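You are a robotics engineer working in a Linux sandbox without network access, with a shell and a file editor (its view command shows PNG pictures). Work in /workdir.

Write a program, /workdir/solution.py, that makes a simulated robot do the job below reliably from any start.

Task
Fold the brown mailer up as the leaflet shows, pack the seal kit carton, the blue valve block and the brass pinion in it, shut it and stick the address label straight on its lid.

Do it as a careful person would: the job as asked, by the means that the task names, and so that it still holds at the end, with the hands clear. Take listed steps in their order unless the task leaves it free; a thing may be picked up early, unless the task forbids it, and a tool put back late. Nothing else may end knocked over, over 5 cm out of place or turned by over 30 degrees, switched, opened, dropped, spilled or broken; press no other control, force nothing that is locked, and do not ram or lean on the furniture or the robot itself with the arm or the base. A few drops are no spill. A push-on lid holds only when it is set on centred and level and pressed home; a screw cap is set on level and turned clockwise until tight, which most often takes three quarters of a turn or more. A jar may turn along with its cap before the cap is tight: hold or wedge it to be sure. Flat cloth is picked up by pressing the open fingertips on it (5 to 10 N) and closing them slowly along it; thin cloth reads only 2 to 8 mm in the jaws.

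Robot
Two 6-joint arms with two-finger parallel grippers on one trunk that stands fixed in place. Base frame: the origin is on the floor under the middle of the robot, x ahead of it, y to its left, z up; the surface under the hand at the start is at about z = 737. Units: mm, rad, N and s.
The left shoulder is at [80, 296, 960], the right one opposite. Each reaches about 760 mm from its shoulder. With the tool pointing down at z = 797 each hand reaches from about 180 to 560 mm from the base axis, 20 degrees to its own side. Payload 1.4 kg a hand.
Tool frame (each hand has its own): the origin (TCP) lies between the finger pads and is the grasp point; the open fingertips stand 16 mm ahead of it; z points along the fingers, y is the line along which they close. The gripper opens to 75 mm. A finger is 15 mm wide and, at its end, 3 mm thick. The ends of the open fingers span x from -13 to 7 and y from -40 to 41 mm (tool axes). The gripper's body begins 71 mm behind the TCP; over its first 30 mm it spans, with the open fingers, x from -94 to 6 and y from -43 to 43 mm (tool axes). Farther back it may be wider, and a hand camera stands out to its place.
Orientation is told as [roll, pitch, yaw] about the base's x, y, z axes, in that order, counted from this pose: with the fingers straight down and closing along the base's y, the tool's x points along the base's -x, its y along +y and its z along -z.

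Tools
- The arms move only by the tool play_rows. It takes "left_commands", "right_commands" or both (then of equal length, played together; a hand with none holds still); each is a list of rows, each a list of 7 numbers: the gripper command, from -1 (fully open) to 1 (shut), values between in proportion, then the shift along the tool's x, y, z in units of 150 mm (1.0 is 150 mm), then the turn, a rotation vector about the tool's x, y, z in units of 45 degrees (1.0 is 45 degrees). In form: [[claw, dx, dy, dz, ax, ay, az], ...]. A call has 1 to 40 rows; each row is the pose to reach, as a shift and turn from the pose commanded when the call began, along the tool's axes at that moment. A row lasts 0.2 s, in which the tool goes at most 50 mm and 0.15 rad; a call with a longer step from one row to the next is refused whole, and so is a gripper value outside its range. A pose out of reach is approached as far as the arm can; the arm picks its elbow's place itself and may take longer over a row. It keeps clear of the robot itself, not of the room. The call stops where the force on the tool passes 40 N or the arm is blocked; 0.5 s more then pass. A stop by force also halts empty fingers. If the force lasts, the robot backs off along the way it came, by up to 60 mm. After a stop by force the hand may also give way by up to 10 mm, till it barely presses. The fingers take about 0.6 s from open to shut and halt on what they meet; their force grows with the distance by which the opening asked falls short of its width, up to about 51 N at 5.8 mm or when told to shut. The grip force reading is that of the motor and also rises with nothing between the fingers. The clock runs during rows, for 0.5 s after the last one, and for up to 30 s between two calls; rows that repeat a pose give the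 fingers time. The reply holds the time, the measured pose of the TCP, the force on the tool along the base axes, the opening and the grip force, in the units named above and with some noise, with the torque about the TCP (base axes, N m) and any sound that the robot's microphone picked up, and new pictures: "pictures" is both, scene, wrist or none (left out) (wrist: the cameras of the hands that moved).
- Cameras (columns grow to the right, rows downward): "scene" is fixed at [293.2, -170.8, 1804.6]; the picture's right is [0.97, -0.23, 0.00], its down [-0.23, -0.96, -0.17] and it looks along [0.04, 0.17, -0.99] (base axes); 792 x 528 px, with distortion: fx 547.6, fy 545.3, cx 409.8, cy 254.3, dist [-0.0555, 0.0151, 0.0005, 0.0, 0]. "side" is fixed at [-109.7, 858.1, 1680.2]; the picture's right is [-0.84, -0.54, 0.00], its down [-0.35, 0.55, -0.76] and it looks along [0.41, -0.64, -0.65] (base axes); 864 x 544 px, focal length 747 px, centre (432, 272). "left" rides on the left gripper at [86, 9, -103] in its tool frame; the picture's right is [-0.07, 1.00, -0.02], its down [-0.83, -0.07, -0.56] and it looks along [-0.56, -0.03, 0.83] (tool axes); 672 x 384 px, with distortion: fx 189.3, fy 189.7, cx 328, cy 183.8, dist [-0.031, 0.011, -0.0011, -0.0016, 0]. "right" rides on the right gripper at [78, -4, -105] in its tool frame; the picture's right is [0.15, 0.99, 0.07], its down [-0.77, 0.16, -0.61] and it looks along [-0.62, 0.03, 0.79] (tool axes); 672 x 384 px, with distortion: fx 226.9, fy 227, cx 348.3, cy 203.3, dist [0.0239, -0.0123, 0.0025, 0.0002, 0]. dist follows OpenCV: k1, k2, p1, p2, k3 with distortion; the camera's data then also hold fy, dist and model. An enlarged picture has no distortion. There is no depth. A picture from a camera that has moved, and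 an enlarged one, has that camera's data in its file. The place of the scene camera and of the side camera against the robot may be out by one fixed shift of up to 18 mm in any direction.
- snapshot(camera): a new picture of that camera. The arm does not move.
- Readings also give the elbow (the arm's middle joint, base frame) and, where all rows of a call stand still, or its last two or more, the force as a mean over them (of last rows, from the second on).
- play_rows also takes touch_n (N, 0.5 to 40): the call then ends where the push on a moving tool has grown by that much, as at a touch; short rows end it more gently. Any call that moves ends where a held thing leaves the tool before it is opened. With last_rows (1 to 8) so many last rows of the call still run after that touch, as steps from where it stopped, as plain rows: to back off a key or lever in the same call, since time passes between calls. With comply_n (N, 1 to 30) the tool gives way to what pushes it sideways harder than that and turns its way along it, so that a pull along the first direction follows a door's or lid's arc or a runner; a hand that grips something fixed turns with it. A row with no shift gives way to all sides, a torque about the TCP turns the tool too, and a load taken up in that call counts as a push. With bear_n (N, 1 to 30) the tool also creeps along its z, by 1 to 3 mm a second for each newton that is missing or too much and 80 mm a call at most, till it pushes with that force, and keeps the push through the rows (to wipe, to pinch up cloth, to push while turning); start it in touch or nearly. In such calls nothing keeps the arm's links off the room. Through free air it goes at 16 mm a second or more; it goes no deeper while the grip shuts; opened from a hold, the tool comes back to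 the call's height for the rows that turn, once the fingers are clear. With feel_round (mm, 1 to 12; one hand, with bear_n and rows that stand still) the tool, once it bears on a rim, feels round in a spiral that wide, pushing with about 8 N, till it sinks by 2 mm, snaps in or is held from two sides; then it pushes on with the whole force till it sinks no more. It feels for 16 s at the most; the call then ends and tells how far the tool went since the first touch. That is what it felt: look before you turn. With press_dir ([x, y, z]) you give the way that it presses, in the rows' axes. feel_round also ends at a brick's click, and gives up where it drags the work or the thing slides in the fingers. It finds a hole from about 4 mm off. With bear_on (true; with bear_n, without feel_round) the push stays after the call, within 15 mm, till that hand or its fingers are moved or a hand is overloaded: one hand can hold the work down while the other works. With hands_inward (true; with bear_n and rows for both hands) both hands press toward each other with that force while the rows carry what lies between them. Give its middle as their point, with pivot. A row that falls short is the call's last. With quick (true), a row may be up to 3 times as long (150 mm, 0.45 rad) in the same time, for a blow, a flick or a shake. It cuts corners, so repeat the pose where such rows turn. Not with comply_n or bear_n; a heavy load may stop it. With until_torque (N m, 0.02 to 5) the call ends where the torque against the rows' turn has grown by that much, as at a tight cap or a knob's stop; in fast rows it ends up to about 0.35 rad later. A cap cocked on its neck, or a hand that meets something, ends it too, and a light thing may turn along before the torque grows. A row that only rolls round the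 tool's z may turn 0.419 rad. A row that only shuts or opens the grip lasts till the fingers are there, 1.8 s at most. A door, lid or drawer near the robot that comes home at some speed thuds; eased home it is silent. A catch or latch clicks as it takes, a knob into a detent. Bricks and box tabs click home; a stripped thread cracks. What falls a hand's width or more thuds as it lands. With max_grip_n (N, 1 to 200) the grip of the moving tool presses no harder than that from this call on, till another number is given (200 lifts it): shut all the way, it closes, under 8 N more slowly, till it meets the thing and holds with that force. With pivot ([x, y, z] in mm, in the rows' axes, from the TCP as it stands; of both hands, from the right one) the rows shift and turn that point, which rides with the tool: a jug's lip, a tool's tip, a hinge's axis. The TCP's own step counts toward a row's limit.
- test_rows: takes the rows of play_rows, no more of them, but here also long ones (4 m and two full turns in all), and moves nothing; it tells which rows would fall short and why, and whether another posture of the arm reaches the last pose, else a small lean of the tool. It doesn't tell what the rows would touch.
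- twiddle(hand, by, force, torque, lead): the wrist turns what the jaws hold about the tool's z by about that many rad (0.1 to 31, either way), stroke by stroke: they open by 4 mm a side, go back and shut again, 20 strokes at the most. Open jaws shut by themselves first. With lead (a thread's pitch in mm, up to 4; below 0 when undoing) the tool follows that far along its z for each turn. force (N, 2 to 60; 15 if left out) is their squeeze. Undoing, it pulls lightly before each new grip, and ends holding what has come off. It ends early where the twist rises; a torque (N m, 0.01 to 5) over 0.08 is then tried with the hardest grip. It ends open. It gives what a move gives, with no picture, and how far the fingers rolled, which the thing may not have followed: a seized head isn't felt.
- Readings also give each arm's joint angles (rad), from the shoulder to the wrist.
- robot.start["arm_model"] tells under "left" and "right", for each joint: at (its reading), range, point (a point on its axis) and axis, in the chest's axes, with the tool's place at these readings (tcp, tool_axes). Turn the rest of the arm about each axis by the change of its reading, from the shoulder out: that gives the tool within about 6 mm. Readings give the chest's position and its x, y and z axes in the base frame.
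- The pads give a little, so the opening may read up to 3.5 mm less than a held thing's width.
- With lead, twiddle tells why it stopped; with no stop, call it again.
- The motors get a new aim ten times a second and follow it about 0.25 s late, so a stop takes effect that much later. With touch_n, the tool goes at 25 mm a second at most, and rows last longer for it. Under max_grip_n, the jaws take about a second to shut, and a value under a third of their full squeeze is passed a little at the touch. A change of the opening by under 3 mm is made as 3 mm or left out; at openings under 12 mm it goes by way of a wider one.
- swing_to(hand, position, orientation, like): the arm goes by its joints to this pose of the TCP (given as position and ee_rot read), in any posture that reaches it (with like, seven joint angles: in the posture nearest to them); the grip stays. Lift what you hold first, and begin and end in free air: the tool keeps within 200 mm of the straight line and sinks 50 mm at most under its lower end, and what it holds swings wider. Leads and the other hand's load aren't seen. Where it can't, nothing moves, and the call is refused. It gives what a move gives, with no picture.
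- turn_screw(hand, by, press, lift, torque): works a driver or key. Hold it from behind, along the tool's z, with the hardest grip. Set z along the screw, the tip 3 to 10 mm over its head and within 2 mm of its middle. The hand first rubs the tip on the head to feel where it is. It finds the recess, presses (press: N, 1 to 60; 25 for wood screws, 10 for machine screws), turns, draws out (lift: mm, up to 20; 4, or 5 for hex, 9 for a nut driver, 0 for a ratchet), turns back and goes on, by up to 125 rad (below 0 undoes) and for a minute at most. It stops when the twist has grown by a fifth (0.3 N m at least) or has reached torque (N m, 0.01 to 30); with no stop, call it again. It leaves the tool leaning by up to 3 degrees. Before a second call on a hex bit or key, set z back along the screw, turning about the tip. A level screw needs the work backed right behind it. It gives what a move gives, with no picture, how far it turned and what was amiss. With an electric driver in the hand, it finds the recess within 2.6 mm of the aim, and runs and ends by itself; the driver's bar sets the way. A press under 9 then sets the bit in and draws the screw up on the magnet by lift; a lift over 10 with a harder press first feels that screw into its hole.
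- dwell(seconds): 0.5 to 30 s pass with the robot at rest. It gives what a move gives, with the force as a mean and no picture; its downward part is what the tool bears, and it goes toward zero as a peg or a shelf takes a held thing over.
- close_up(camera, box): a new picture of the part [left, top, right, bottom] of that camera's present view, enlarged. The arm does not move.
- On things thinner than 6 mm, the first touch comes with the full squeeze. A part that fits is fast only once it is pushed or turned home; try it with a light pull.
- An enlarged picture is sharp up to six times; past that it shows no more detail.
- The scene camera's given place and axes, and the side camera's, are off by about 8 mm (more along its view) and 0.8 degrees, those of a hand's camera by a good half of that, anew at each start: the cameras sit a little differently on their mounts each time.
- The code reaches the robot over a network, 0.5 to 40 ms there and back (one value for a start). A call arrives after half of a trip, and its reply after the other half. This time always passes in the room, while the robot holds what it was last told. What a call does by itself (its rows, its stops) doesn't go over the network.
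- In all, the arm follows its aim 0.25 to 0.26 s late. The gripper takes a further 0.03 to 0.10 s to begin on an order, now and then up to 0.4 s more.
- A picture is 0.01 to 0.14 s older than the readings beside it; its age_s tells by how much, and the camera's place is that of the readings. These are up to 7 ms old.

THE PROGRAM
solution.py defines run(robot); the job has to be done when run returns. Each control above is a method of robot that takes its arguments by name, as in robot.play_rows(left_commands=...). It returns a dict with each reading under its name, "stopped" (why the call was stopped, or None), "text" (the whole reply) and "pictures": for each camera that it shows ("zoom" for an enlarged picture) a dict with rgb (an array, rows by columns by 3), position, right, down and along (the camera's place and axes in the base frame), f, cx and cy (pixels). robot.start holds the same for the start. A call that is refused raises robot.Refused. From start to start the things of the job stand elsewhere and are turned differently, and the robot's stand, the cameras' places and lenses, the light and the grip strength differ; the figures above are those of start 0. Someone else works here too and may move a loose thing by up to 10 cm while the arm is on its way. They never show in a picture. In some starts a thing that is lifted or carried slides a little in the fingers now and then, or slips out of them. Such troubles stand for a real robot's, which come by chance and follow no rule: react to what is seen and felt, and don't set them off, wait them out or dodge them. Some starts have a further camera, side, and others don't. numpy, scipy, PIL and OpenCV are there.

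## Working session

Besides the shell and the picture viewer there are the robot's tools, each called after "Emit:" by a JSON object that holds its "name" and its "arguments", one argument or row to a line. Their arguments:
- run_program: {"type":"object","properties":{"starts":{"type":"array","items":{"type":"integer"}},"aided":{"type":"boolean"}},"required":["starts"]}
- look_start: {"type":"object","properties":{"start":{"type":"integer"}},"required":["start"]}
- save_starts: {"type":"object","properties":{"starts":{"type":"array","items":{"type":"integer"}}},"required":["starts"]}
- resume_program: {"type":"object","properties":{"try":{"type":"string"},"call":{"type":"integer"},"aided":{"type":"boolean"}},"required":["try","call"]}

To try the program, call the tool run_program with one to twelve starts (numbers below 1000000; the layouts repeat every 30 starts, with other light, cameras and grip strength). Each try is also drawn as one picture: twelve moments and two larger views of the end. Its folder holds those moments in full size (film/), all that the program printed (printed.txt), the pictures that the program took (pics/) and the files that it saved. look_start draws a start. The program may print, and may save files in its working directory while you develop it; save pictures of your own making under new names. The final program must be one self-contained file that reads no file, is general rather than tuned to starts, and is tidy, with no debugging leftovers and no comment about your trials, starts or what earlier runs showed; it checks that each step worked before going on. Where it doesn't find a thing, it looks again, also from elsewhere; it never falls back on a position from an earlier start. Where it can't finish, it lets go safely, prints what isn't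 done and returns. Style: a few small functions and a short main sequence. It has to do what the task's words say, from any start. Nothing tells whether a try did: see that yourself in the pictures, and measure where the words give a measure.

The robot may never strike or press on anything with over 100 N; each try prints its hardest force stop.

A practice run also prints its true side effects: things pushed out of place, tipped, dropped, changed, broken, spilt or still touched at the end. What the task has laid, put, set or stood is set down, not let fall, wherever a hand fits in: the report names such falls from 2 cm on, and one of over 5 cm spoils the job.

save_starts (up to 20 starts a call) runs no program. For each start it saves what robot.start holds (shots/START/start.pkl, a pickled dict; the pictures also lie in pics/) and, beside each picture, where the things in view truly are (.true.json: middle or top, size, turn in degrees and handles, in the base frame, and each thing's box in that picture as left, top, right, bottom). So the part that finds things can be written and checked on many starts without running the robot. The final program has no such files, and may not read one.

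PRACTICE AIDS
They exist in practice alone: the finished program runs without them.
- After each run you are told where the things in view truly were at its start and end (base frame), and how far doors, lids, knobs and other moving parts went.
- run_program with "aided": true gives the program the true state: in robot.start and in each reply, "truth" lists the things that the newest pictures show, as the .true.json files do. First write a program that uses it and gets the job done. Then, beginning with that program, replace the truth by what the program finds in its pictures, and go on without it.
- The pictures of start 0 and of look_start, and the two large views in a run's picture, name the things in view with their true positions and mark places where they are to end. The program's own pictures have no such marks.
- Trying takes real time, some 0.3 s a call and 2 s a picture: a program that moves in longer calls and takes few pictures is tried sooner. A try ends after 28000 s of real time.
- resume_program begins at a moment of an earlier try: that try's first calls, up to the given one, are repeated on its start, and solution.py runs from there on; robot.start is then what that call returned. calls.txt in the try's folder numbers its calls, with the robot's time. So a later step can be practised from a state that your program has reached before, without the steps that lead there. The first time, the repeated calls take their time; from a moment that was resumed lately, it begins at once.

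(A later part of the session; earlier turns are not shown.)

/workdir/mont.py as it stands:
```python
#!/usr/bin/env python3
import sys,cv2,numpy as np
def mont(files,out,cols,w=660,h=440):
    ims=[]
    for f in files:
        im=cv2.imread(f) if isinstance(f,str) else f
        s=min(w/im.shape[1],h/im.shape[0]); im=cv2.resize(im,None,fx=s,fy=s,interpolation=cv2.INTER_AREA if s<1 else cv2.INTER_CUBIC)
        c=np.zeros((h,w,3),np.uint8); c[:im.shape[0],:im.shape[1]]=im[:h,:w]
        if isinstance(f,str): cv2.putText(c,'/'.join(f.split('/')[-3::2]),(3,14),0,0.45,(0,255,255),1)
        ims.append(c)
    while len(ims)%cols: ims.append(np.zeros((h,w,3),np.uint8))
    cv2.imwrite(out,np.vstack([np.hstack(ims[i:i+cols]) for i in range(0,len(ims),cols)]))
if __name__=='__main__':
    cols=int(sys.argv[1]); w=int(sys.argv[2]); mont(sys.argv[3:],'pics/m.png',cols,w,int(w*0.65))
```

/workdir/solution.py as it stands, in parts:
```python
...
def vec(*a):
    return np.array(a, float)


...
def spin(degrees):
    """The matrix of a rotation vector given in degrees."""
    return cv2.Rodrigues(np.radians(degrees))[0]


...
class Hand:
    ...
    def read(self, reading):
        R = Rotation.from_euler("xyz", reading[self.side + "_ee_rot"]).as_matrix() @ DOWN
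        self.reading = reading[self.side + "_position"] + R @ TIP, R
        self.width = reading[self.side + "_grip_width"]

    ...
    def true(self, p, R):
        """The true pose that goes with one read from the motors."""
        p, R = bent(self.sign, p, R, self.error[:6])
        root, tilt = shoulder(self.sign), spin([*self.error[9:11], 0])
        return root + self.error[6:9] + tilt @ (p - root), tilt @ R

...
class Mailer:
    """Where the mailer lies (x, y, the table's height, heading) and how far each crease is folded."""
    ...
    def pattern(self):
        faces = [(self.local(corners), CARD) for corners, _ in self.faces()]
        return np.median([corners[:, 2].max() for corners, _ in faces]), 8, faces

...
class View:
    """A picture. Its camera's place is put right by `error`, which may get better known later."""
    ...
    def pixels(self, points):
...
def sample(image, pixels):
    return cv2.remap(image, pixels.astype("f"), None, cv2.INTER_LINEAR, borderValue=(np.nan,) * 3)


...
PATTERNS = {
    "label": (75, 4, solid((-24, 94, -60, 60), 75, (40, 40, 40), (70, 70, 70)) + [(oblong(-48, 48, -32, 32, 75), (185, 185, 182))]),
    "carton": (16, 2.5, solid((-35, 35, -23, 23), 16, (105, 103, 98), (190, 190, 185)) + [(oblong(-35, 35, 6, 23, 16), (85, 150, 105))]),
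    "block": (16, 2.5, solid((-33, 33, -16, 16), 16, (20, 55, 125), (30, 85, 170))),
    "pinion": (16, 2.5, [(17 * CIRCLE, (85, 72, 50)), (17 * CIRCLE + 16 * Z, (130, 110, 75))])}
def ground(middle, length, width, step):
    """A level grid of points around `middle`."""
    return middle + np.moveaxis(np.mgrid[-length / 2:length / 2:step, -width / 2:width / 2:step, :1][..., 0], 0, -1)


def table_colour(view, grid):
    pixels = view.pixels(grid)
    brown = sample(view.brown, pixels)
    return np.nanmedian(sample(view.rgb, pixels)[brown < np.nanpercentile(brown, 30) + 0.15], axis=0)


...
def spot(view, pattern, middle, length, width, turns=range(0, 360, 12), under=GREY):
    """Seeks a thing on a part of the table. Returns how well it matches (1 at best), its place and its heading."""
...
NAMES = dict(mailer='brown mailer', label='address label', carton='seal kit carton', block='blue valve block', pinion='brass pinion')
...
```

```bash
cd /workdir && ./lg 087_start86 survey front 150; ./lg 087_start86 carton end 150 | grep -v NOTE | head -22; ./lg 087_start97 survey front 150; ./lg 087_start94 pinion shut 150 | head -40; grep pinion runs/087_start94/log.txt | head -5 | cut -c1-150
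```

```text
#### 087_start86
== survey call 0
 mailer 0.87 n1 [450. -64.] -30 err [17. 14.4] 0
 cal 3825 13 [430.3 -80.9 739.8 -30.1] [-2.7 -2.9 4.3 -0.1] [-18.1 -13.7 -4.9 -0.1 -0.1 -0. ] [0.1 0.3 0.1 -0.2 -2.1 -2.1] [0.4 -0. -0.5 -0.3 -1.1 1.9
 label 0.75 n1 [457. -496.] -19 err [-2.2 2.3] 5
 label 1.00 n0 [458. -496.] -25 err [-1.1 1.5] -1
 carton 0.72 n1 [517. 266.] -142 err [1. -3.] -2
 block 0.71 n1 [698. 42.] 23 err [-1. -0.6] -4
 pinion 0.70 n1 [404. 196.] 30 err [1.6 -2.7] -52
== setup call 38
 carton 0.71 n1 [534. 284.] -142 err [17.5 15.5] -2
 block 0.70 n1 [716. 60.] 23 err [17. 16.9] -4
 pinion 0.70 n1 [420. 214.] 30 err [17.6 14.8] -52
plan (420,-20,-5) 13b 14a (400,0,0) 18 21 13 13 9a 20 13 13 13 5 12 26
== layout call 41
 pinion 0.69 n-1 [396. 190.] 21 err [-6.4 -9.2] -61
[grip] 98 l=(-165,216,2 e -0,1,-0 w26 F0.1,0.4,-0.4 N2) r=(-142,-614,222 e 1,1,-2 w75 F0.2,0.2,-1.3 N0) pinion=-165,229,8,-73,0
[down] 98 
 pinion 0.70 n1 [404. 198.] 30 err [1.6 -2.2] -47
 pinion 0.67 n-1 [396. 192.] 29 err [-6.4 -8.7] -48
[grip] 116 l=(-166,220,3 e 0,-1,-1 w25 F0.1,0.3,-0.7 N2) pinion=-166,231,8,-77,0
[down] 116 
 pinion 0.69 n1 [404. 199.] 30 err [1.6 -3.2] -43
 pinion 0.67 n-1 [396. 194.] 21 err [-6.4 -8.7] -52
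[grip] 133 l=(-167,221,3 e -0,-1,-1 w25 F0.1,0.3,-0.7 N1) pinion=-167,235,8,-69,0
[down] 133 
 pinion 0.73 n1 [404. 204.] 31 err [0.6 -2.2] -50
 pinion 0.67 n-1 [398. 197.] 21 err [-6.4 -9.2] -60
[grip] 151 l=(-167,224,2 e -1,-0,-0 w0 F-0.1,0.0,0.3 N1) pinion=-87,275,8,-63,0
[down] 151 
 pinion 0.60 n1 [493. 199.] 30 err [0.1 -2. ] -57
 pinion 0.46 n-1 [488. 191.] 19 err [-5.4 -10. ] -68
[grip] 168 l=(-86,265,4 e -1,-1,-2 w31 F0.2,0.1,-0.6 N2)
aside pinion [420. 400. 739.8] 88.0
[down] 172 l=(-250,412,4 e -0,-1,-3 w31 F1.1,1.2,-3.1 N4) pinion=-248,418,8,-79,0
 pinion 0.60 n1 [426. 395.] 48 err [0.2 -10.2] -23
 carton 0.68 n-1 [513. 258.] -140 err [-3. -11.] 0
[grip] 189 l=(-99,336,3 e 1,-1,-1 w45 F0,0.0,-0.1 N0)
aside carton [460. 480. 739.8] 87.0
[down] 193 l=(-254,502,4 e -2,-2,-3 w45 F0.8,1.0,-2.0 N3) carton=-254,507,8,-126,0
 carton 0.73 n1 [466. 481.] -156 err [0.5 -4.1] 0
[press] 206 l=(168,239,13 e 1,1,3 w0 F-0.7,0,-4.6 N5)
[drawn] 209 l=(85,320,-2 e -2,31,16 w0 F-1.8,3.0,-3.6 N6)
 block 0.72 n1 [697. 44.] 23 err [-0.5 -0.1] -4
[press] 222 l=(168,240,12 e 0,1,4 w0 F-2.6,-0.8,-3.7 N5)
[drawn] 225 l=(85,321,-2 e -3,30,16 w0 F-5.2,1.7,-1.5 N6) block=168,243,8,-123,0
 block 0.71 n1 [696. 44.] 23 err [-1. -0.1] -4
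[press] 238 l=(168,241,12 e -0,1,4 w0 F-3.1,-0.9,-3.6 N7)
[drawn] 241 l=(84,321,-3 e -3,31,17 w0 F-3.7,2.4,-2.7 N6) block=164,245,8,-126,0
 block 0.73 n1 [694. 48.] 23 err [-0.5 -0.1] -1
[press] 254 l=(163,243,13 e 0,1,3 w0 F-2.1,-0.5,-3.8 N2)
[drawn] 257 l=(79,323,-3 e -3,31,17 w0 F-3.3,2.4,-2.7 N6)
 block 0.71 n1 [693. 50.] 23 err [-0.5 -0.1] 0
[press] 269 l=(159,243,12 e 3,1,4 w0 F1.4,0.7,-5.8 N5)
[drawn] 272 l=(77,325,-2 e -3,29,16 w0 F-3.6,2.3,-2.5 N7) block=161,247,8,-127,0
 block 0.71 n1 [692. 52.] 23 err [-1.1 0.4] 0
[press] 286 l=(159,244,12 e 1,2,4 w0 F-0.3,0.2,-4.8 N2)
[drawn] 289 l=(76,325,-2 e -3,31,16 w0 F-3.4,2.6,-2.5 N7)
 block 0.72 n1 [692. 52.] 23 err [-0.1 -0.6] 0
 loc k8 0.95 [430. -81. -30.] err [0. 0.2 0. ]
[drag] 307 l=(-118,184,-2 e 4,0,5 w0 F-3.0,1.0,-5.9 N8) r=(31,-62,-2 e 1,7,5 w0 F0,3.4,-6.3 N9) box=423,-25,737,-11,0 block=145,288,8,185,0
[drag] 308 l=(-120,183,-4 e 18,0,7 w0 F-1.5,0.4,-7.9 N8) r=(32,-58,-2 e 2,14,5 w0 F0,4.1,-6.9 N13) box=423,-23,737,-11,0 block=144,291,8,183,0
 loc k9 0.94 [421. -26. -11.] err [0.4 -0.5 0.2]
 cal 4347 15 [423. -26.7 734.5 -10.9] [-0. -3.7 -1. 0.1] [-17.3 -12.9 -11.3 -0.2 -0.2 -0. ] [0.4 0.6 -0.3 0.3 -2.2 -2. ] [-0. 0.4 0. -1. -1. 1.7]
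== front call 243
#### 087_start86
== carton call 401
 loc k29 0.99 [404. -1. -0.] err [-0.2 0.4 -0.3] F=90 B=89 L=1
 carton 0.68 n-1 [464. 484.] -155 err [-1.6 -0.4] 1
[grip] 695 l=(60,485,10 e -1,0,-2 w45 F0.3,0.3,-1.2 N2)
 loc k31 0.98 [404. -1. -0.] err [-0.2 0.4 -0.2] F=90 B=89 L=1
[down] 704 l=(0,-44,10 e -1,0,-7 w45 F1.4,-0.4,-2.9 N4) carton=5,-41,12,180,0
 loc k32 0.88 [404. -1. -0.] err [-0.1 0.4 -0.2] F=89 B=89 L=1
 stray 0
== block call 418
 loc k33 0.99 [404. -1. -0.] err [-0.1 0.4 -0.2] F=90 B=89 L=1
RETRY Failed('a pose was out of reach') carry_out:1628 fetch:1355 set_aside:1331 draw_near:1307
[exc] 715 l=(229,81,104 e 22,-13,-27 w36 F3.8,0.2,-6.7 N1)
left hand out of reach, approached as far as the arm can: row 1 (row 1: the arm can't take that pose from this posture; short by 23.0 mm and 0.0 rad)
 loc k34 0.94 [404. -1. -0.] err [-0.2 0.4 -0.2] F=90 B=89 L=1
RETRY Failed('a pose was out of reach') carry_out:1628 fetch:1355 set_aside:1331 draw_near:1307
[exc] 730 l=(226,80,96 e 26,-11,-20 w33 F2.5,0.3,-5.4 N2) r=(-402,-540,225 e -1,0,1 w44 F-0.1,0.1,0.5 N2)
left hand out of reach, approached as far as the arm can: row 1 (row 1: the arm can't take that pose from this posture; short by 23.0 mm and 0.0 rad)
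 loc k35 0.96 [404. -1. -0.] err [-0.1 0.5 -0.2] F=90 B=89 L=1
EXC Failed('a pose was out of reach') carry_out:1628 fetch:1355 set_aside:1331 draw_near:1307
[exc] 741 l=(228,79,101 e 23,-10,-25 w31 F5.1,-0.1,-6.7 N2)
left hand out of reach, approached as far as the arm can: row 1 (row 1: the arm can't take that pose from this posture; short by 25.0 mm and 0.0 rad)
#### 087_start97
== survey call 0
 mailer 0.87 n1 [360. -38.] -9 err [-9.6 -3. ] 1
 cal 4057 13 [357.8 -35.1 738.2 -9.6] [-12.2 -0.1 5.7 0.4] [1.3 10.4 -17.2 -0.2 0. -0.3] [0.4 0.1 1.2 2.1 -2.8 4.4] [0.6 0. 1. 2.2 0.4 -0.6]
 label 0.69 n1 [356. -471.] -19 err [0.5 4.3] 5
 label 1.00 n0 [357. -473.] -24 err [0.7 2.1] -0
 carton 0.42 n4 [666. 185.] -83 err [-2.2 -7.1] 3
 block 0.85 n1 [348. 330.] 5 err [1.8 -0.9] 1
 pinion 0.70 n1 [278. 306.] 20 err [2.1 -0.9] -82
== setup call 47
 carton 0.32 n4 [676. 196.] -83 err [7.8 4.4] 3
 block 0.84 n1 [348. 332.] 5 err [2.3 1.6] 1
 pinion 0.68 n1 [278. 307.] 20 err [1.1 0.6] -82
plan (350,0,-25) 9b 8d (340,-20,0) 10 10 10 10 10c (400,-40,-5) 15 7 13 13 6 9 26
== layout call 53
 pinion 0.66 n-1 [276. 300.] 49 err [0.1 -6.4] -53
[grip] 115 l=(-136,317,2 e -0,-0,-0 w35 F0,0,-0.4 N2)
aside pinion [420. 400. 738.2] 95.0
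[down] 120 l=(-10,439,3 e -1,-0,-2 w35 F-0.1,0.1,-1.0 N4) pinion=-13,442,8,47,0
 pinion 0.77 n1 [420. 403.] 30 err [1.8 -0.4] -7
[press] 132 l=(266,266,15 e 1,3,1 w0 F0.0,0.3,-4.8 N4)
[drawn] 135 l=(134,291,14 e -4,4,-0 w0 F-1.5,0,-3.4 N5) carton=139,300,8,-77,0
 carton 0.44 n3 [544. 241.] -85 err [-0.4 3.7] 2
 carton 0.46 n-1 [552. 230.] -89 err [7.6 -7.8] -2
[grip] 160 l=(147,294,5 e -0,-1,-3 w48 F0,-0.4,-0.7 N2) carton=142,300,8,-79,0
aside carton [500. 360. 738.2] 85.0
[down] 166 l=(75,412,4 e -0,1,-3 w48 F2.6,1.1,-3.6 N5) carton=70,416,10,17,0
 carton 0.30 n4 [494. 366.] 7 err [-2. 2.1] -0
RETRY Failed('the carton is not to be seen') lay_out:1616 clear_parts:1347 set_aside:1336 seek:797
[exc] 186 l=(-449,509,221 e 0,-2,1 w57 F0.2,-0.1,0.8 N3)

 carton 0.14 n-1 [520. 258.] 39 err [24.5 -105.9] 32
 carton 0.30 n4 [494. 366.] 7 err [-2. 2.1] -0
RETRY Failed('the carton is not to be seen') lay_out:1616 clear_parts:1347 set_aside:1332 pick:1264 seek:797
[exc] 207 

 carton 0.14 n-1 [520. 257.] 39 err [24.5 -106.9] 32
 carton 0.30 n4 [494. 366.] 7 err [-2. 2.1] -0
EXC Failed('the carton is not to be seen') lay_out:1616 clear_parts:1347 set_aside:1332 pick:1264 seek:797
[exc] 228 

#### 087_start94
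== pinion call 344
 loc k33 0.85 [392. -4. -0.] err [-0.9 0. -0.5] F=90 B=89 L=1
 pinion 0.21 n-1 [418. 381.] -5 err [-80.7 21.1] 22
[grip] 586 l=(25,385,3 e 0,-0,-1 w0 F0.3,0.0,-1.0 N1) pinion=106,364,8,154,0
[down] 586 
 pinion 0.21 n-1 [418. 380.] -5 err [-80.7 20.1] 22
[grip] 600 l=(26,384,3 e -1,0,-1 w0 F0.1,0.0,-0.4 N3)
[down] 600 
 pinion 0.20 n-1 [420. 378.] -5 err [-78.2 18.6] 22
[grip] 614 l=(28,382,4 e -1,0,-2 w0 F0.4,0,-1.4 N1)
[down] 614 
 pinion 0.23 n-1 [414. 381.] -5 err [-84.2 21.1] 22
[grip] 627 l=(24,386,3 e -2,-1,-1 w0 F-0.3,0.0,0 N2)
[down] 627 
 pinion 0.24 n-1 [414. 382.] -5 err [-84.2 22.6] 22
[grip] 641 l=(22,386,3 e -1,0,-1 w0 F0.1,0.0,-0.5 N1)
[down] 641 
 pinion 0.21 n-1 [420. 380.] -5 err [-78.2 19.6] 22
[grip] 654 l=(27,383,3 e 1,1,-1 w0 F0.1,0,-0.6 N2)
[down] 654 
 pinion 0.22 n-1 [418. 380.] -5 err [-79.7 20.1] 22
[grip] 668 l=(27,385,3 e -0,-1,-1 w0 F0,0.0,-0.5 N2)
[down] 668 
 pinion 0.23 n-1 [413. 382.] -5 err [-85.2 22.1] 22
[grip] 681 l=(22,387,3 e -1,-1,-1 w0 F0.0,0,-0.4 N1)
[down] 681 
RETRY Failed('the pinion could not be picked up') carry_out:1628 fetch:1362
[exc] 685 l=(17,386,108 e 3,-0,3 w10 F-0.8,0.1,1.6 N3)

 loc k42 0.97 [392. -4. -0.] err [-0.9 0.1 -0.5] F=90 B=89 L=1
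 pinion 0.25 n-1 [430. 376.] 52 err [-68.7 16.1] 79
[grip] 705 l=(37,380,3 e 0,-0,-1 w0 F0.1,0,-0.6 N2) r=(-389,-536,209 e -2,-0,0 w44 F-0.2,0.1,0.2 N2)
[down] 705 
 pinion 0.22 n-1 [413. 382.] -5 err [-85.2 22.1] 22
[grip] 719 l=(21,386,3 e -0,0,-1 w0 F0.3,-0.1,-0.8 N1)
[down] 719 
 pinion 0.21 n-1 [421. 378.] 8 err [-77.2 18.6] 35
[grip] 732 l=(29,384,3 e -1,-2,-1 w0 F0.3,-0.1,-0.8 N1)
[down] 732 
  pinion 0.61 n1 [397. 256.] 27 err [-3.1 -8.3] 42
  pinion 0.61 n1 [418. 262.] 27 err [18.4 -3.3] 42
  pinion 0.71 n-1 [394. 261.] -2 err [-6.1 -3.8] 13
aside pinion [420.  400.  750.2] 86.0
[down] 100 l=(-203,474,5 e 1,-1,-4 w32 F1.5,0.8,-3.6 N4) pinion=-197,480,8,178,0
```

```bash
cd /workdir && ./lg 087_start98 bend end 170 | grep -vE '^\[(20|50|75|95|110|120|125|145|80|156|hold|wall)\]' | head -64; grep plan runs/087_start98/log.txt; ls runs/087_start86/s*.jpg | head; ls runs/087_start97/pics | grep png | tail -n 8; ./mont.py 2 700 runs/087_start86/s0[3-4].jpg $(ls runs/087_start97/pics/*.png | tail -n 4 | head -2)
```

```text
#### 087_start98
== bend call 150
 loc k8 0.88 [386. 168. 11.] err [-0.4 0.4 -0.2] F=5
[edge] 253 l=(21,-4,1 e 4,-1,2 w0 F-4.0,0.7,-17.6 N18) r=(-108,-40,2 e -3,-2,-1 w51 F6.1,-0.3,-2.9 N14)
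[lift] 255 l=(23,-4,1 e 2,-1,2 w0 F-2.9,0.2,-18.3 N19) r=(-82,-40,50 e 8,-2,10 w50 F5.4,-1.1,-1.7 N16) FW=51
[140] 261 l=(25,-3,3 e -0,-2,0 w0 F-2.0,-0.3,-9.5 N9) r=(-10,-45,46 e -6,-5,-8 w20 F1.9,-0.6,-4.6 N8) FW=134
[152] 263 r=(-8,-45,44 e -2,-5,-15 w20 F2.4,0.7,-7.6 N7) FW=138 LFE=-5 RFE=-5
[158] 264 r=(-1,-47,36 e -6,-3,-12 w20 F4.4,0.1,-16.0 N14) FW=146 LFE=-24 RFE=-25
[over] 268 r=(-4,-45,38 e -4,-5,-14 w20 F1.4,0.8,-5.7 N8)
 loc k9 0.82 [389. 167. 13.] err [0.1 -0.4 -0.5] F=84
 stray 0
== earL call 171
 loc k10 0.81 [389. 167. 13.] err [0.2 -0.4 -0.5] F=84
[160] 293 l=(-62,76,46 e -3,-6,-0 w17 F0.1,-1.3,-1.4 N2) LFE=158
 loc k11 0.84 [391. 167. 12.] err [0.2 0. -0.5] F=83 LFE=85
 stray 0
== earR call 186
 loc k12 0.83 [391. 167. 12.] err [0.1 -0.1 -0.5] F=83 LFE=85
[160] 323 r=(-61,-78,47 e -4,8,-1 w18 F-0.3,1.3,-1.0 N3) RFE=158
 loc k13 0.88 [393. 169. 13.] err [0.4 -0.1 -0.3] F=84 LFE=85 RFE=85
 stray 0
== bearR call 201
 loc k14 0.88 [393. 169. 13.] err [0.4 0. -0.3] F=84 LFE=85 RFE=85
[shift] 345 r=(-71,-59,47 e -2,-5,-2 w2 F0.0,0.2,-0.6 N7) box=338,105,741,6,0
 loc k15 0.86 [348. 102. 6.] err [0.6 0.6 -0.4] F=83 LFE=85 RFE=85
[edge] 361 r=(92,-125,8 e -2,-7,-2 w70 F-0.5,5.7,-3.2 N16)
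[lift] 363 r=(82,-113,42 e 8,15,9 w70 F-0.9,6.2,-2.2 N7) RBE=32
[85] 364 r=(91,-87,52 e -1,-8,-1 w28 F0.1,0.4,0.4 N10) RBE=11
[130] 366 r=(90,-57,41 e 0,-5,-0 w28 F-0.4,-0.3,-0.5 N4)
[148] 367 r=(90,-49,28 e 0,-3,2 w28 F0.3,0.1,-0.7 N9)
[160] 368 r=(89,-47,21 e 1,-1,1 w28 F-0.2,0.1,-1.1 N1)
 loc k16 0.83 [347. 103. 6.] err [0.4 1.3 -0.3] F=84 LFE=85 RFE=85 RBE=84
 stray 2750
RETRY Failed('a flap has not stayed folded') carry_out:1631 check_folds:643
[exc] 378 l=(-39,228,160 e -1,1,0 w60 F-0.5,0.4,0.8 N2) r=(-40,-232,161 e -1,1,-1 w28 F0.6,-0.1,-0.8 N2)

 loc k17 0.91 [347. 103. 6.] err [0.3 1.3 -0.3] F=84 LFE=85 RFE=85
[edge] 401 l=(31,55,6 e -1,-0,-3 w60 F1.2,-5.0,-20.6 N20) r=(92,-122,9 e -2,-9,-2 w70 F-0.2,5.3,-3.3 N13)
[lift] 402 r=(88,-80,37 e 2,-16,12 w70 F-1.5,1.3,0.1 N4) RBE=69
[edge] 406 r=(88,-125,9 e 2,-7,-2 w70 F-0.6,5.0,-5.0 N9) RBE=32
[lift] 407 r=(84,-75,40 e 6,-23,11 w70 F-0.6,-0.2,0.2 N8) RBE=73
[edge] 411 r=(93,-98,16 e -3,-34,-10 w70 F-1.0,1.3,-2.0 N10) RBE=46
[lift] 412 r=(85,-70,36 e 5,-25,11 w70 F-0.9,-0.5,0.2 N2) RBE=75
[85] 413 r=(90,-89,48 e 0,-6,4 w28 F-0.5,-0.1,1.9 N14) RBE=87
[130] 415 l=(31,57,5 e -1,-2,-2 w60 F1.2,-1.3,-20.5 N18) r=(87,-61,44 e 3,-1,-3 w28 F-0.2,0.5,-1.5 N8) RBE=126
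[148] 416 r=(87,-53,33 e 3,1,-3 w28 F-0.7,-0.1,-1.7 N12) RBE=145
[160] 417 r=(88,-49,24 e 2,1,-3 w28 F-1.7,-1.0,-1.0 N2) RBE=160
 loc k18 0.88 [348. 103. 6.] err [0.5 0.6 -0.1] F=84 LFE=85 RFE=85 RBE=85
 stray 0
== bearL call 254
 loc k19 0.90 [348. 103. 6.] err [0.5 0.6 -0.1] F=84 LFE=85 RFE=85 RBE=85
[shift] 435 r=(-71,-59,50 e -4,-1,-7 w2 F0.2,0.8,-2.5 N7) box=352,182,741,5,0
 loc k20 0.87 [362. 179. 5.] err [1. -0.2 -0.5] F=84 LFE=85 RFE=85 RBE=86
[edge] 452 l=(93,127,6 e -3,5,-1 w71 F0,-5.7,-3.6 N7) r=(30,-57,4 e 0,2,-1 w60 F-1.5,3.6,-18.7 N20)
[lift] 454 l=(91,90,46 e -1,8,7 w70 F-0.4,-3.7,-0.7 N3) LBE=66
[85] 454 l=(90,91,49 e -0,4,2 w28 F0.2,-0.8,1.1 N4) r=(30,-59,3 e -0,4,-0 w60 F-1.6,0.4,-18.7 N18) LBE=90
[130] 456 l=(91,62,43 e -1,-0,-2 w28 F0.1,-1.2,-2.1 N2) LBE=126
[148] 458 l=(91,52,33 e -1,0,-3 w28 F0.1,-0.8,-2.7 N2) LBE=144
[160] 458 l=(91,48,23 e -1,0,-1 w28 F0.1,-0.6,-2.1 N5) LBE=158
 loc k21 0.88 [362. 179. 5.] err [1.1 -0.2 -0.5] F=84 LFE=85 LBE=89 RFE=85 RBE=86
 stray 0
== rollL call 277
 loc k22 0.88 [362. 179. 5.] err [1.1 -0.1 -0.5] F=84 LFE=85 LBE=89 RFE=85 RBE=86
[shift] 478 r=(-69,-58,50 e -9,-5,-7 w2 F-1.2,0.1,-1.5 N8) box=356,204,743,-19,1 FW=82
plan (400,160,10) 12a 12a 11 12 (350,100,5) -4 (360,180,5) 11 (360,200,-20) -4b (430,40,5) 19 8 8 8 8 8 37
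runs/087_start86/s01.jpg
runs/087_start86/s02.jpg
runs/087_start86/s03.jpg
runs/087_start86/s04.jpg
runs/087_start86/s05.jpg
runs/087_start86/s06.jpg
runs/087_start86/s07.jpg
runs/087_start86/s08.jpg
runs/087_start86/s09.jpg
runs/087_start86/s10.jpg
134_right.png
136_zoom.png
140_left.png
143_scene.png
145_left.png
148_left.png
151_right.png
154_zoom.png
```

View /workdir/pics/m.png

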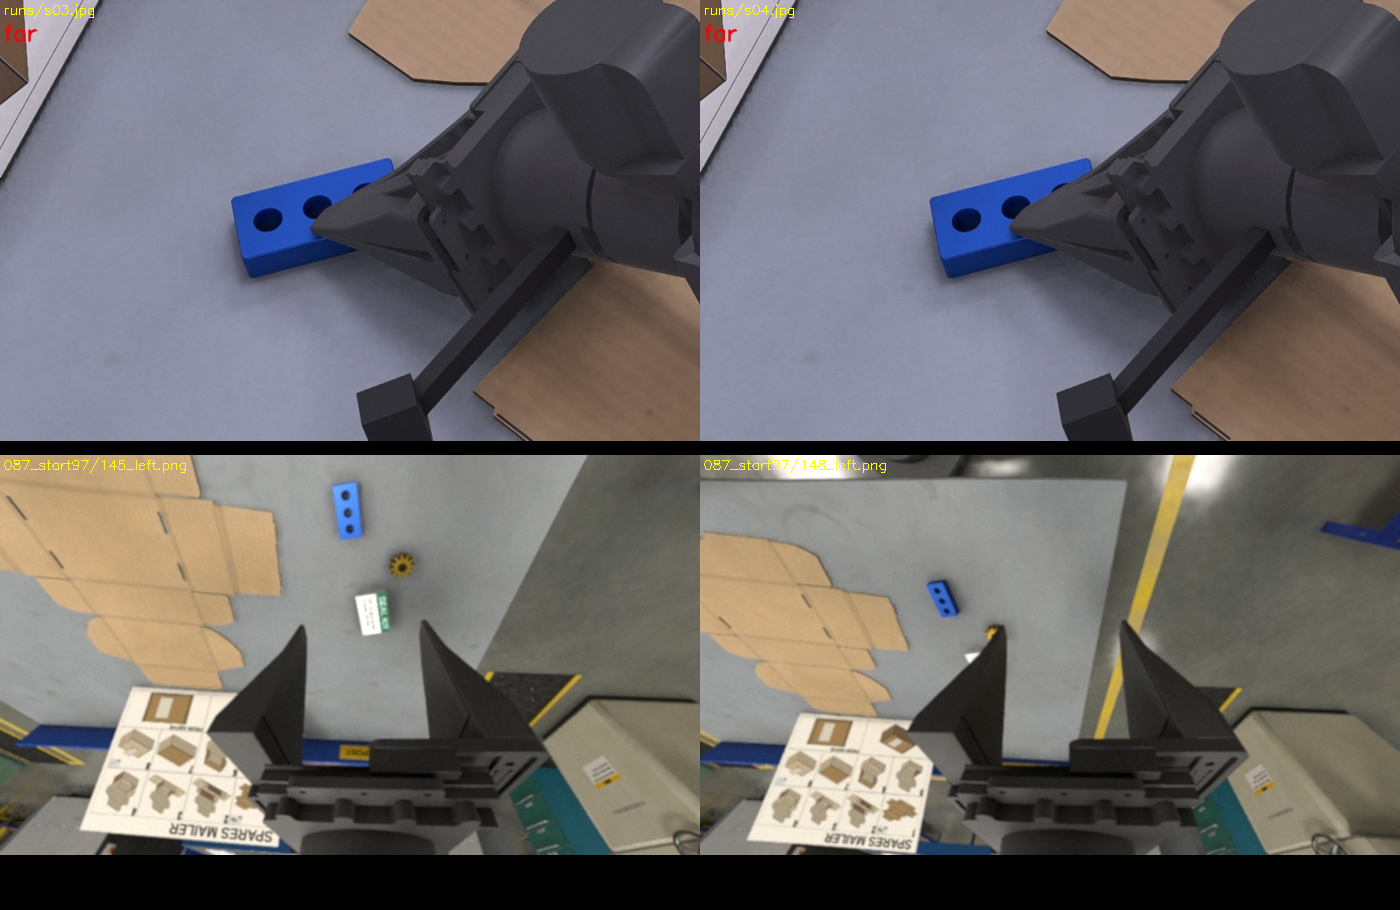

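```bash
cd /workdir && ./lg 087_start98 rollL end 190 | tail -n +4 | head -24; cat > t1.py <<'E'
import json,sys
exec(open('/workdir/solution.py').read())
def load(f):
    d=json.load(open(f[:-4]+'.json')); d={k:np.array(v) if isinstance(v,list) else v for k,v in d.items()}; d['rgb']=cv2.imread(f)[:,:,::-1]; return d
if __name__=='__main__':
  ims=[]
  for f in ['143_scene','145_left','140_left']:
    d=load(f'runs/087_start97/pics/{f}.png'); v=View(d,np.zeros(6))
    s,p,h=spot(v,PATTERNS['carton'],vec(505,365,735),60,60); print(f,s,p,h)
    g=ground(p+16*Z,120,120,.4); ims.append(np.nan_to_num(sample(v.rgb,v.pixels(g)))); print(table_colour(v,ground(p,100,100,4)))
  cv2.imwrite('pics/m.png',np.hstack(ims)[:,:,::-1].astype(np.uint8))
E
python3 t1.py; grep -hE '^  carton [0-9.]+ n[1-4]' runs/0[78]*/log.txt | awk '{print int($2*20)/20}' | sort | uniq -c | tr '\n' ';'; for n in block pinion label mailer; do echo; grep -hE "^  $n [0-9.]+ n[1-4]" runs/0[78]*/log.txt | awk '{print int($2*20)/20}' | sort | uniq -c | tr -s ' ' | tr '\n' ';'; done
```

```text
[wall] 475 r=(-71,-60,48 e -1,0,-2 w2 F0.1,0.1,-0.7 N2)
[shift] 478 r=(-69,-58,50 e -9,-5,-7 w2 F-1.2,0.1,-1.5 N8) box=356,204,743,-19,1 FW=82
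 loc k23 0.89 [363. 199. -19.] err [0.8 0.6 -0.4] F=83 LFE=86 LBE=89 RFE=85 RBE=86
[pinch] 489 l=(106,107,42 e -1,-0,-2 w2 F0,0.5,-6.8 N10) r=(-45,-228,159 e -1,-2,1 w29 F-0.2,-0.2,0.5 N1) box=352,203,741,-19,0
[46] 491 l=(65,105,55 e 0,1,-0 w2 F1.5,0.1,-6.7 N6) BW=45
NOTE 2 11 right hand : row 2 (row 2: joint 4 at its end (1 is at the shoulder); short by 3.0 mm and 0.105 rad)
[pinch] 497 r=(70,-109,56 e -4,2,-0 w2 F-4.8,-2.4,-3.9 N10)
[ahead] 499 l=(61,104,55 e 4,2,0 w2 F3.9,0.9,-10.0 N12) r=(60,-110,57 e 6,4,-2 w2 F-3.6,-1.3,-6.2 N9) box=376,193,741,-18,0
[91] 505 l=(-41,230,159 e 1,0,1 w30 F-0.5,-0.1,0.7 N3) r=(39,-108,46 e -11,2,-7 w2 F-4.4,-1.1,-7.6 N5) box=379,192,742,-20,0 BW=91
[tip] 506 r=(38,-112,45 e -11,2,-6 w2 F-4.6,-0.3,-8.4 N9) box=379,192,751,-20,6 ROW=6
[edge] 512 l=(2,223,12 e -2,11,-2 w50 F-0.7,-5.0,-3.4 N6) r=(35,-111,44 e -7,0,-5 w2 F-4.7,3.5,-8.3 N7) LIW=-2 LOW=-6 LWT=-2 RBE=87
[lift] 513 l=(-1,203,79 e 1,-1,2 w50 F0.3,-4.8,-0.4 N7) box=377,190,750,-19,5 LIW=14 LOW=7 LWT=14
[tip] 514 l=(-3,194,82 e 3,8,-1 w50 F0.3,-3.3,-1.0 N5) r=(38,-109,45 e -10,3,-7 w2 F-4.6,-1.0,-7.8 N8) box=377,190,742,-19,0 LOW=20 RBE=89 ROW=1
[level] 519 l=(14,55,81 e -4,3,-3 w0 F-0.8,0.4,-2.6 N3) box=374,189,741,-18,0 LBE=90 LIW=29 LLW=-2 LOW=90 LWT=62
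[in] 524 l=(23,91,22 e 2,6,0 w28 F1.0,1.2,-4.0 N4) LIW=90 LWT=73
[sq] 526 l=(22,100,26 e 6,5,6 w9 F-0.5,0.4,2.2 N5) LIW=111 LWT=70 RBE=91
[22] 530 l=(27,100,20 e 1,5,0 w9 F3.5,1.0,-12.7 N14) box=377,190,741,-19,0 RBE=89
[28] 536 l=(27,102,19 e 1,3,1 w9 F3.2,0.9,-12.1 N9) r=(37,-108,45 e -9,1,-6 w3 F-4.5,-1.2,-7.8 N8) box=377,192,741,-20,0 LIW=108 LWT=72
[28] 542 LWT=74
[31] 549 l=(28,101,21 e -0,4,-1 w9 F2.3,1.1,-12.4 N13) LWT=72
[31] 555 r=(37,-108,44 e -9,1,-5 w3 F-4.8,-1.4,-7.4 N6) LIW=110 LWT=70
[33] 562 l=(26,102,20 e 2,3,0 w9 F3.2,0.8,-12.7 N16) LIW=112 LWT=68
RETRY Failed('the tabs have not clicked home') carry_out:1630 first_side:1200 finish_side:1190 press_tabs:1180
[exc] 564 l=(24,103,25 e 4,2,7 w9 F-3.8,-0.3,6.6 N5) box=375,193,742,-19,1
143_scene 0.2467683 [497. 371. 735.] 7
[130.  139.2 131. ]
145_left 0.07856046 [513.5 385.  735. ] 8
[140.2 145.5 140.3]
140_left -1.3790157 [472.  327.5 735. ] -45
[149.1 149.9 147.1]
      4 0.3;     20 0.35;      5 0.4;      7 0.45;     14 0.5;     32 0.55;     34 0.6;     45 0.65;     28 0.7;     23 0.75;
 5 0.65; 29 0.7; 73 0.75; 55 0.8; 9 0.85;
 2 0.35; 1 0.45; 11 0.5; 13 0.55; 18 0.6; 23 0.65; 25 0.7; 40 0.75; 35 0.8; 3 0.85;
 1 0.25; 1 0.35; 1 0.4; 4 0.45; 9 0.5; 5 0.55; 1 0.6; 13 0.65; 71 0.7; 56 0.75; 16 0.8;
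 2 0.6; 12 0.65; 7 0.7; 12 0.75; 19 0.8; 22 0.85; 16 0.9;
```

View /workdir/pics/m.png

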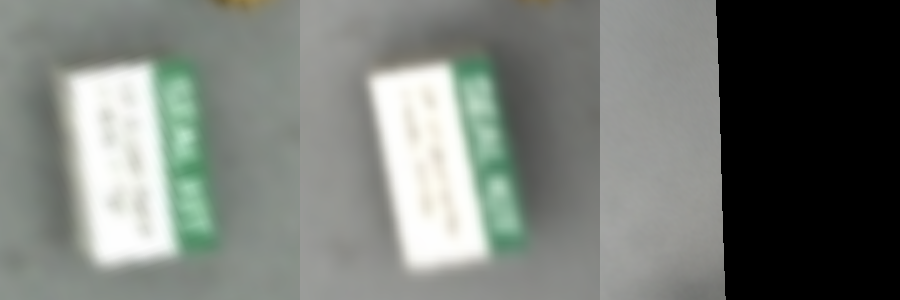

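Emit:
{"name": "save_starts", "arguments": {
  "starts": [120,121,122,123,124,125,126,127,128,129,130,131,132,133,134,135,136,137,138,139]
}}

```text
shots/120: start.pkl, pics/000_scene.true.json, pics/000_right.true.json, pics/000_left.true.json, pics/000_side.true.json
shots/121: start.pkl, pics/000_scene.true.json, pics/000_right.true.json, pics/000_left.true.json, pics/000_side.true.json
shots/122: start.pkl, pics/000_scene.true.json, pics/000_right.true.json, pics/000_left.true.json, pics/000_side.true.json
shots/123: start.pkl, pics/000_scene.true.json, pics/000_right.true.json, pics/000_left.true.json, pics/000_side.true.json
shots/124: start.pkl, pics/000_scene.true.json, pics/000_right.true.json, pics/000_left.true.json, pics/000_side.true.json
shots/125: start.pkl, pics/000_scene.true.json, pics/000_right.true.json, pics/000_left.true.json, pics/000_side.true.json
shots/126: start.pkl, pics/000_scene.true.json, pics/000_right.true.json, pics/000_left.true.json, pics/000_side.true.json
shots/127: start.pkl, pics/000_scene.true.json, pics/000_right.true.json, pics/000_left.true.json, pics/000_side.true.json
shots/128: start.pkl, pics/000_scene.true.json, pics/000_right.true.json, pics/000_left.true.json, pics/000_side.true.json
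shots/129: start.pkl, pics/000_scene.true.json, pics/000_right.true.json, pics/000_left.true.json, pics/000_side.true.json
shots/130: start.pkl, pics/000_scene.true.json, pics/000_right.true.json, pics/000_left.true.json, pics/000_side.true.json
shots/131: start.pkl, pics/000_scene.true.json, pics/000_right.true.json, pics/000_left.true.json, pics/000_side.true.json
shots/132: start.pkl, pics/000_scene.true.json, pics/000_right.true.json, pics/000_left.true.json, pics/000_side.true.json
shots/133: start.pkl, pics/000_scene.true.json, pics/000_right.true.json, pics/000_left.true.json, pics/000_side.true.json
shots/134: start.pkl, pics/000_scene.true.json, pics/000_right.true.json, pics/000_left.true.json, pics/000_side.true.json
shots/135: start.pkl, pics/000_scene.true.json, pics/000_right.true.json, pics/000_left.true.json, pics/000_side.true.json
shots/136: start.pkl, pics/000_scene.true.json, pics/000_right.true.json, pics/000_left.true.json, pics/000_side.true.json
shots/137: start.pkl, pics/000_scene.true.json, pics/000_right.true.json, pics/000_left.true.json, pics/000_side.true.json
shots/138: start.pkl, pics/000_scene.true.json, pics/000_right.true.json, pics/000_left.true.json, pics/000_side.true.json
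shots/139: start.pkl, pics/000_scene.true.json, pics/000_right.true.json, pics/000_left.true.json, pics/000_side.true.json
```

```bash
cd /workdir && ls *.py; ls shots | wc -l; ls runs/087_start97/pics | head -30 | tr '\n' ' '; df -h . | tail -n 1
```

```text
ba.py
bends.py
cal0.py
cal1.py
dry.py
ed.py
feas.py
feas2.py
fit0.py
geo.py
kin0.py
labs.py
lay.py
lim.py
mont.py
off.py
plans.py
rolls.py
solution.py
t.py
t1.py
t2.py
t3.py
t4.py
t5.py
t6.py
t7.py
tab.py
var.py
80
000_left.json 000_left.png 000_right.json 000_right.png 000_scene.json 000_scene.png 000_side.json 000_side.png 003_scene.json 003_scene.png 006_left.json 006_left.png 008_left.json 008_left.png 011_left.json 011_left.png 013_left.json 013_left.png 015_left.json 015_left.png 017_left.json 017_left.png 022_right.json 022_right.png 024_right.json 024_right.png 026_right.json 026_right.png 029_right.json 029_right.png /dev/vda        252G   12G   70G  15% /
```

```bash
cd /workdir && cat > vset.py <<'E'
import json,sys,glob,pickle,os
exec(open('/workdir/solution.py').read())
def load(f):
    d=json.load(open(f[:-4]+'.json')); d={k:np.array(v) if isinstance(v,list) else v for k,v in d.items()}; d['rgb']=cv2.imread(f)[:,:,::-1]; return d
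def cases():
    seen=set()
    for d in sorted(glob.glob('/workdir/runs/0[789]*')+glob.glob('/workdir/runs/1*'))[::-1]:
        n=int(d.split('start')[1]); fs=sorted(glob.glob(d+'/pics/00[1-9]_scene.png'))
        if n in seen or not fs or not os.path.exists(d+'/ck_survey.pkl'): continue
        T=pickle.loads(zlib.decompress(open(d+'/ck_survey.pkl','rb').read()))['truth']
        if not T: continue
        seen.add(n); yield n,fs[0],T
    for d in glob.glob('/workdir/shots/*'):
        n=int(d.split('/')[-1])
        if n not in seen: yield n,d+'/pics/000_scene.png',{t['name']:t for t in json.load(open(d+'/pics/000_scene.true.json'))['things']}
E
cat > t2.py <<'E'
exec(open('vset.py').read())
rows=[];ims=[];S={}
for n,f,T in cases():
    v=View(load(f),np.zeros(6)); m=T['brown mailer']; z=m['centre'][2]-1.5
    s,p,h=spot(v,Mailer(0,0,z,0).pattern(),vec(*m['centre'][:2],z),140,140,[m['yaw']+90]); v.error[:2]=m['centre'][:2]-p[:2]
    S[n]=v.error.copy()
    if NAMES['carton'] not in T: continue
    c=T[NAMES['carton']]; s,p,h=spot(v,PATTERNS['carton'],vec(*c['centre'][:2],z),40,40,[c['yaw'],c['yaw']+180])
    col=lambda g:np.nanmedian(sample(v.rgb,v.pixels(g)).reshape(-1,3),0)
    B=Mailer(*m['centre'][:2],z,m['yaw']+90)
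    white,green=(col(p+ground(vec(0,y,16),60,w,2)@spin(h*Z).T) for y,w in((-9,20),(15,10)))
    t=table_colour(v,ground(p,200,200,5)); T2=table_colour(v,ground(vec(450,50,z),640,1360,10)); card=col(B(ground(60*X,300,180,5)))
    rows.append((s,n,t.mean(),T2.mean(),white.mean()/t.mean(),green.mean()/t.mean(),card.mean()/T2.mean()))
    ims.append((s,np.nan_to_num(sample(v.rgb,v.pixels(p+ground(16*Z,100,80,1)@spin(h*Z).T)))))
pickle.dump(S,open('shifts.pkl','wb'))
rows.sort(); 
for r in rows[:10]+rows[10::6]: print('%.2f %d t%.0f T%.0f w%.2f g%.2f card%.2f'%r)
ims=[i for _,i in sorted(ims,key=lambda a:a[0])]; ims+=[ims[0]*0]*(-len(ims)%18)
cv2.imwrite('pics/m.png',np.vstack([np.hstack(ims[i:i+18]) for i in range(0,len(ims),18)])[:,:,::-1].astype(np.uint8))
E
time python3 t2.py 2>&1 | grep -v Warn
```

```text
-0.76 36 t132 T198 w0.99 g0.98 card0.91
-0.49 126 t103 T161 w0.95 g0.93 card0.90
-0.38 49 t152 T165 w1.13 g0.82 card0.94
-0.20 42 t231 T181 w1.01 g1.00 card1.00
-0.15 32 t125 T153 w1.37 g0.92 card1.02
-0.14 53 t84 T158 w1.19 g0.85 card0.95
-0.13 59 t136 T130 w1.52 g0.85 card0.93
-0.01 139 t172 T180 w1.13 g0.71 card0.73
0.01 37 t206 T207 w1.09 g0.85 card0.75
0.05 54 t195 T119 w1.19 g1.17 card1.20
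0.23 79 t133 T143 w1.62 g1.03 card0.83
0.42 55 t191 T198 w1.31 g0.95 card0.89
0.47 127 t167 T158 w1.50 g1.04 card1.09
0.50 44 t152 T166 w1.53 g1.02 card0.91
0.53 47 t134 T128 w1.56 g1.01 card1.05
0.56 13 t150 T143 w1.58 g1.05 card1.01
0.58 7 t208 T208 w1.13 g0.83 card0.89
0.60 121 t191 T184 w1.30 g0.91 card0.90
0.63 137 t188 T186 w1.27 g0.87 card0.88
0.64 16 t147 T154 w1.60 g1.07 card1.15
0.66 22 t173 T172 w1.36 g0.86 card0.99
0.67 64 t177 T176 w1.34 g0.95 card1.08
0.70 99 t168 T167 w1.32 g0.81 card0.96
0.71 62 t225 T222 w1.12 g0.85 card0.93
0.73 72 t197 T195 w1.27 g0.90 card0.94
0.75 45 t186 T183 w1.29 g0.83 card0.90
real	0m35.179s
user	0m34.847s
sys	0m0.168s
```

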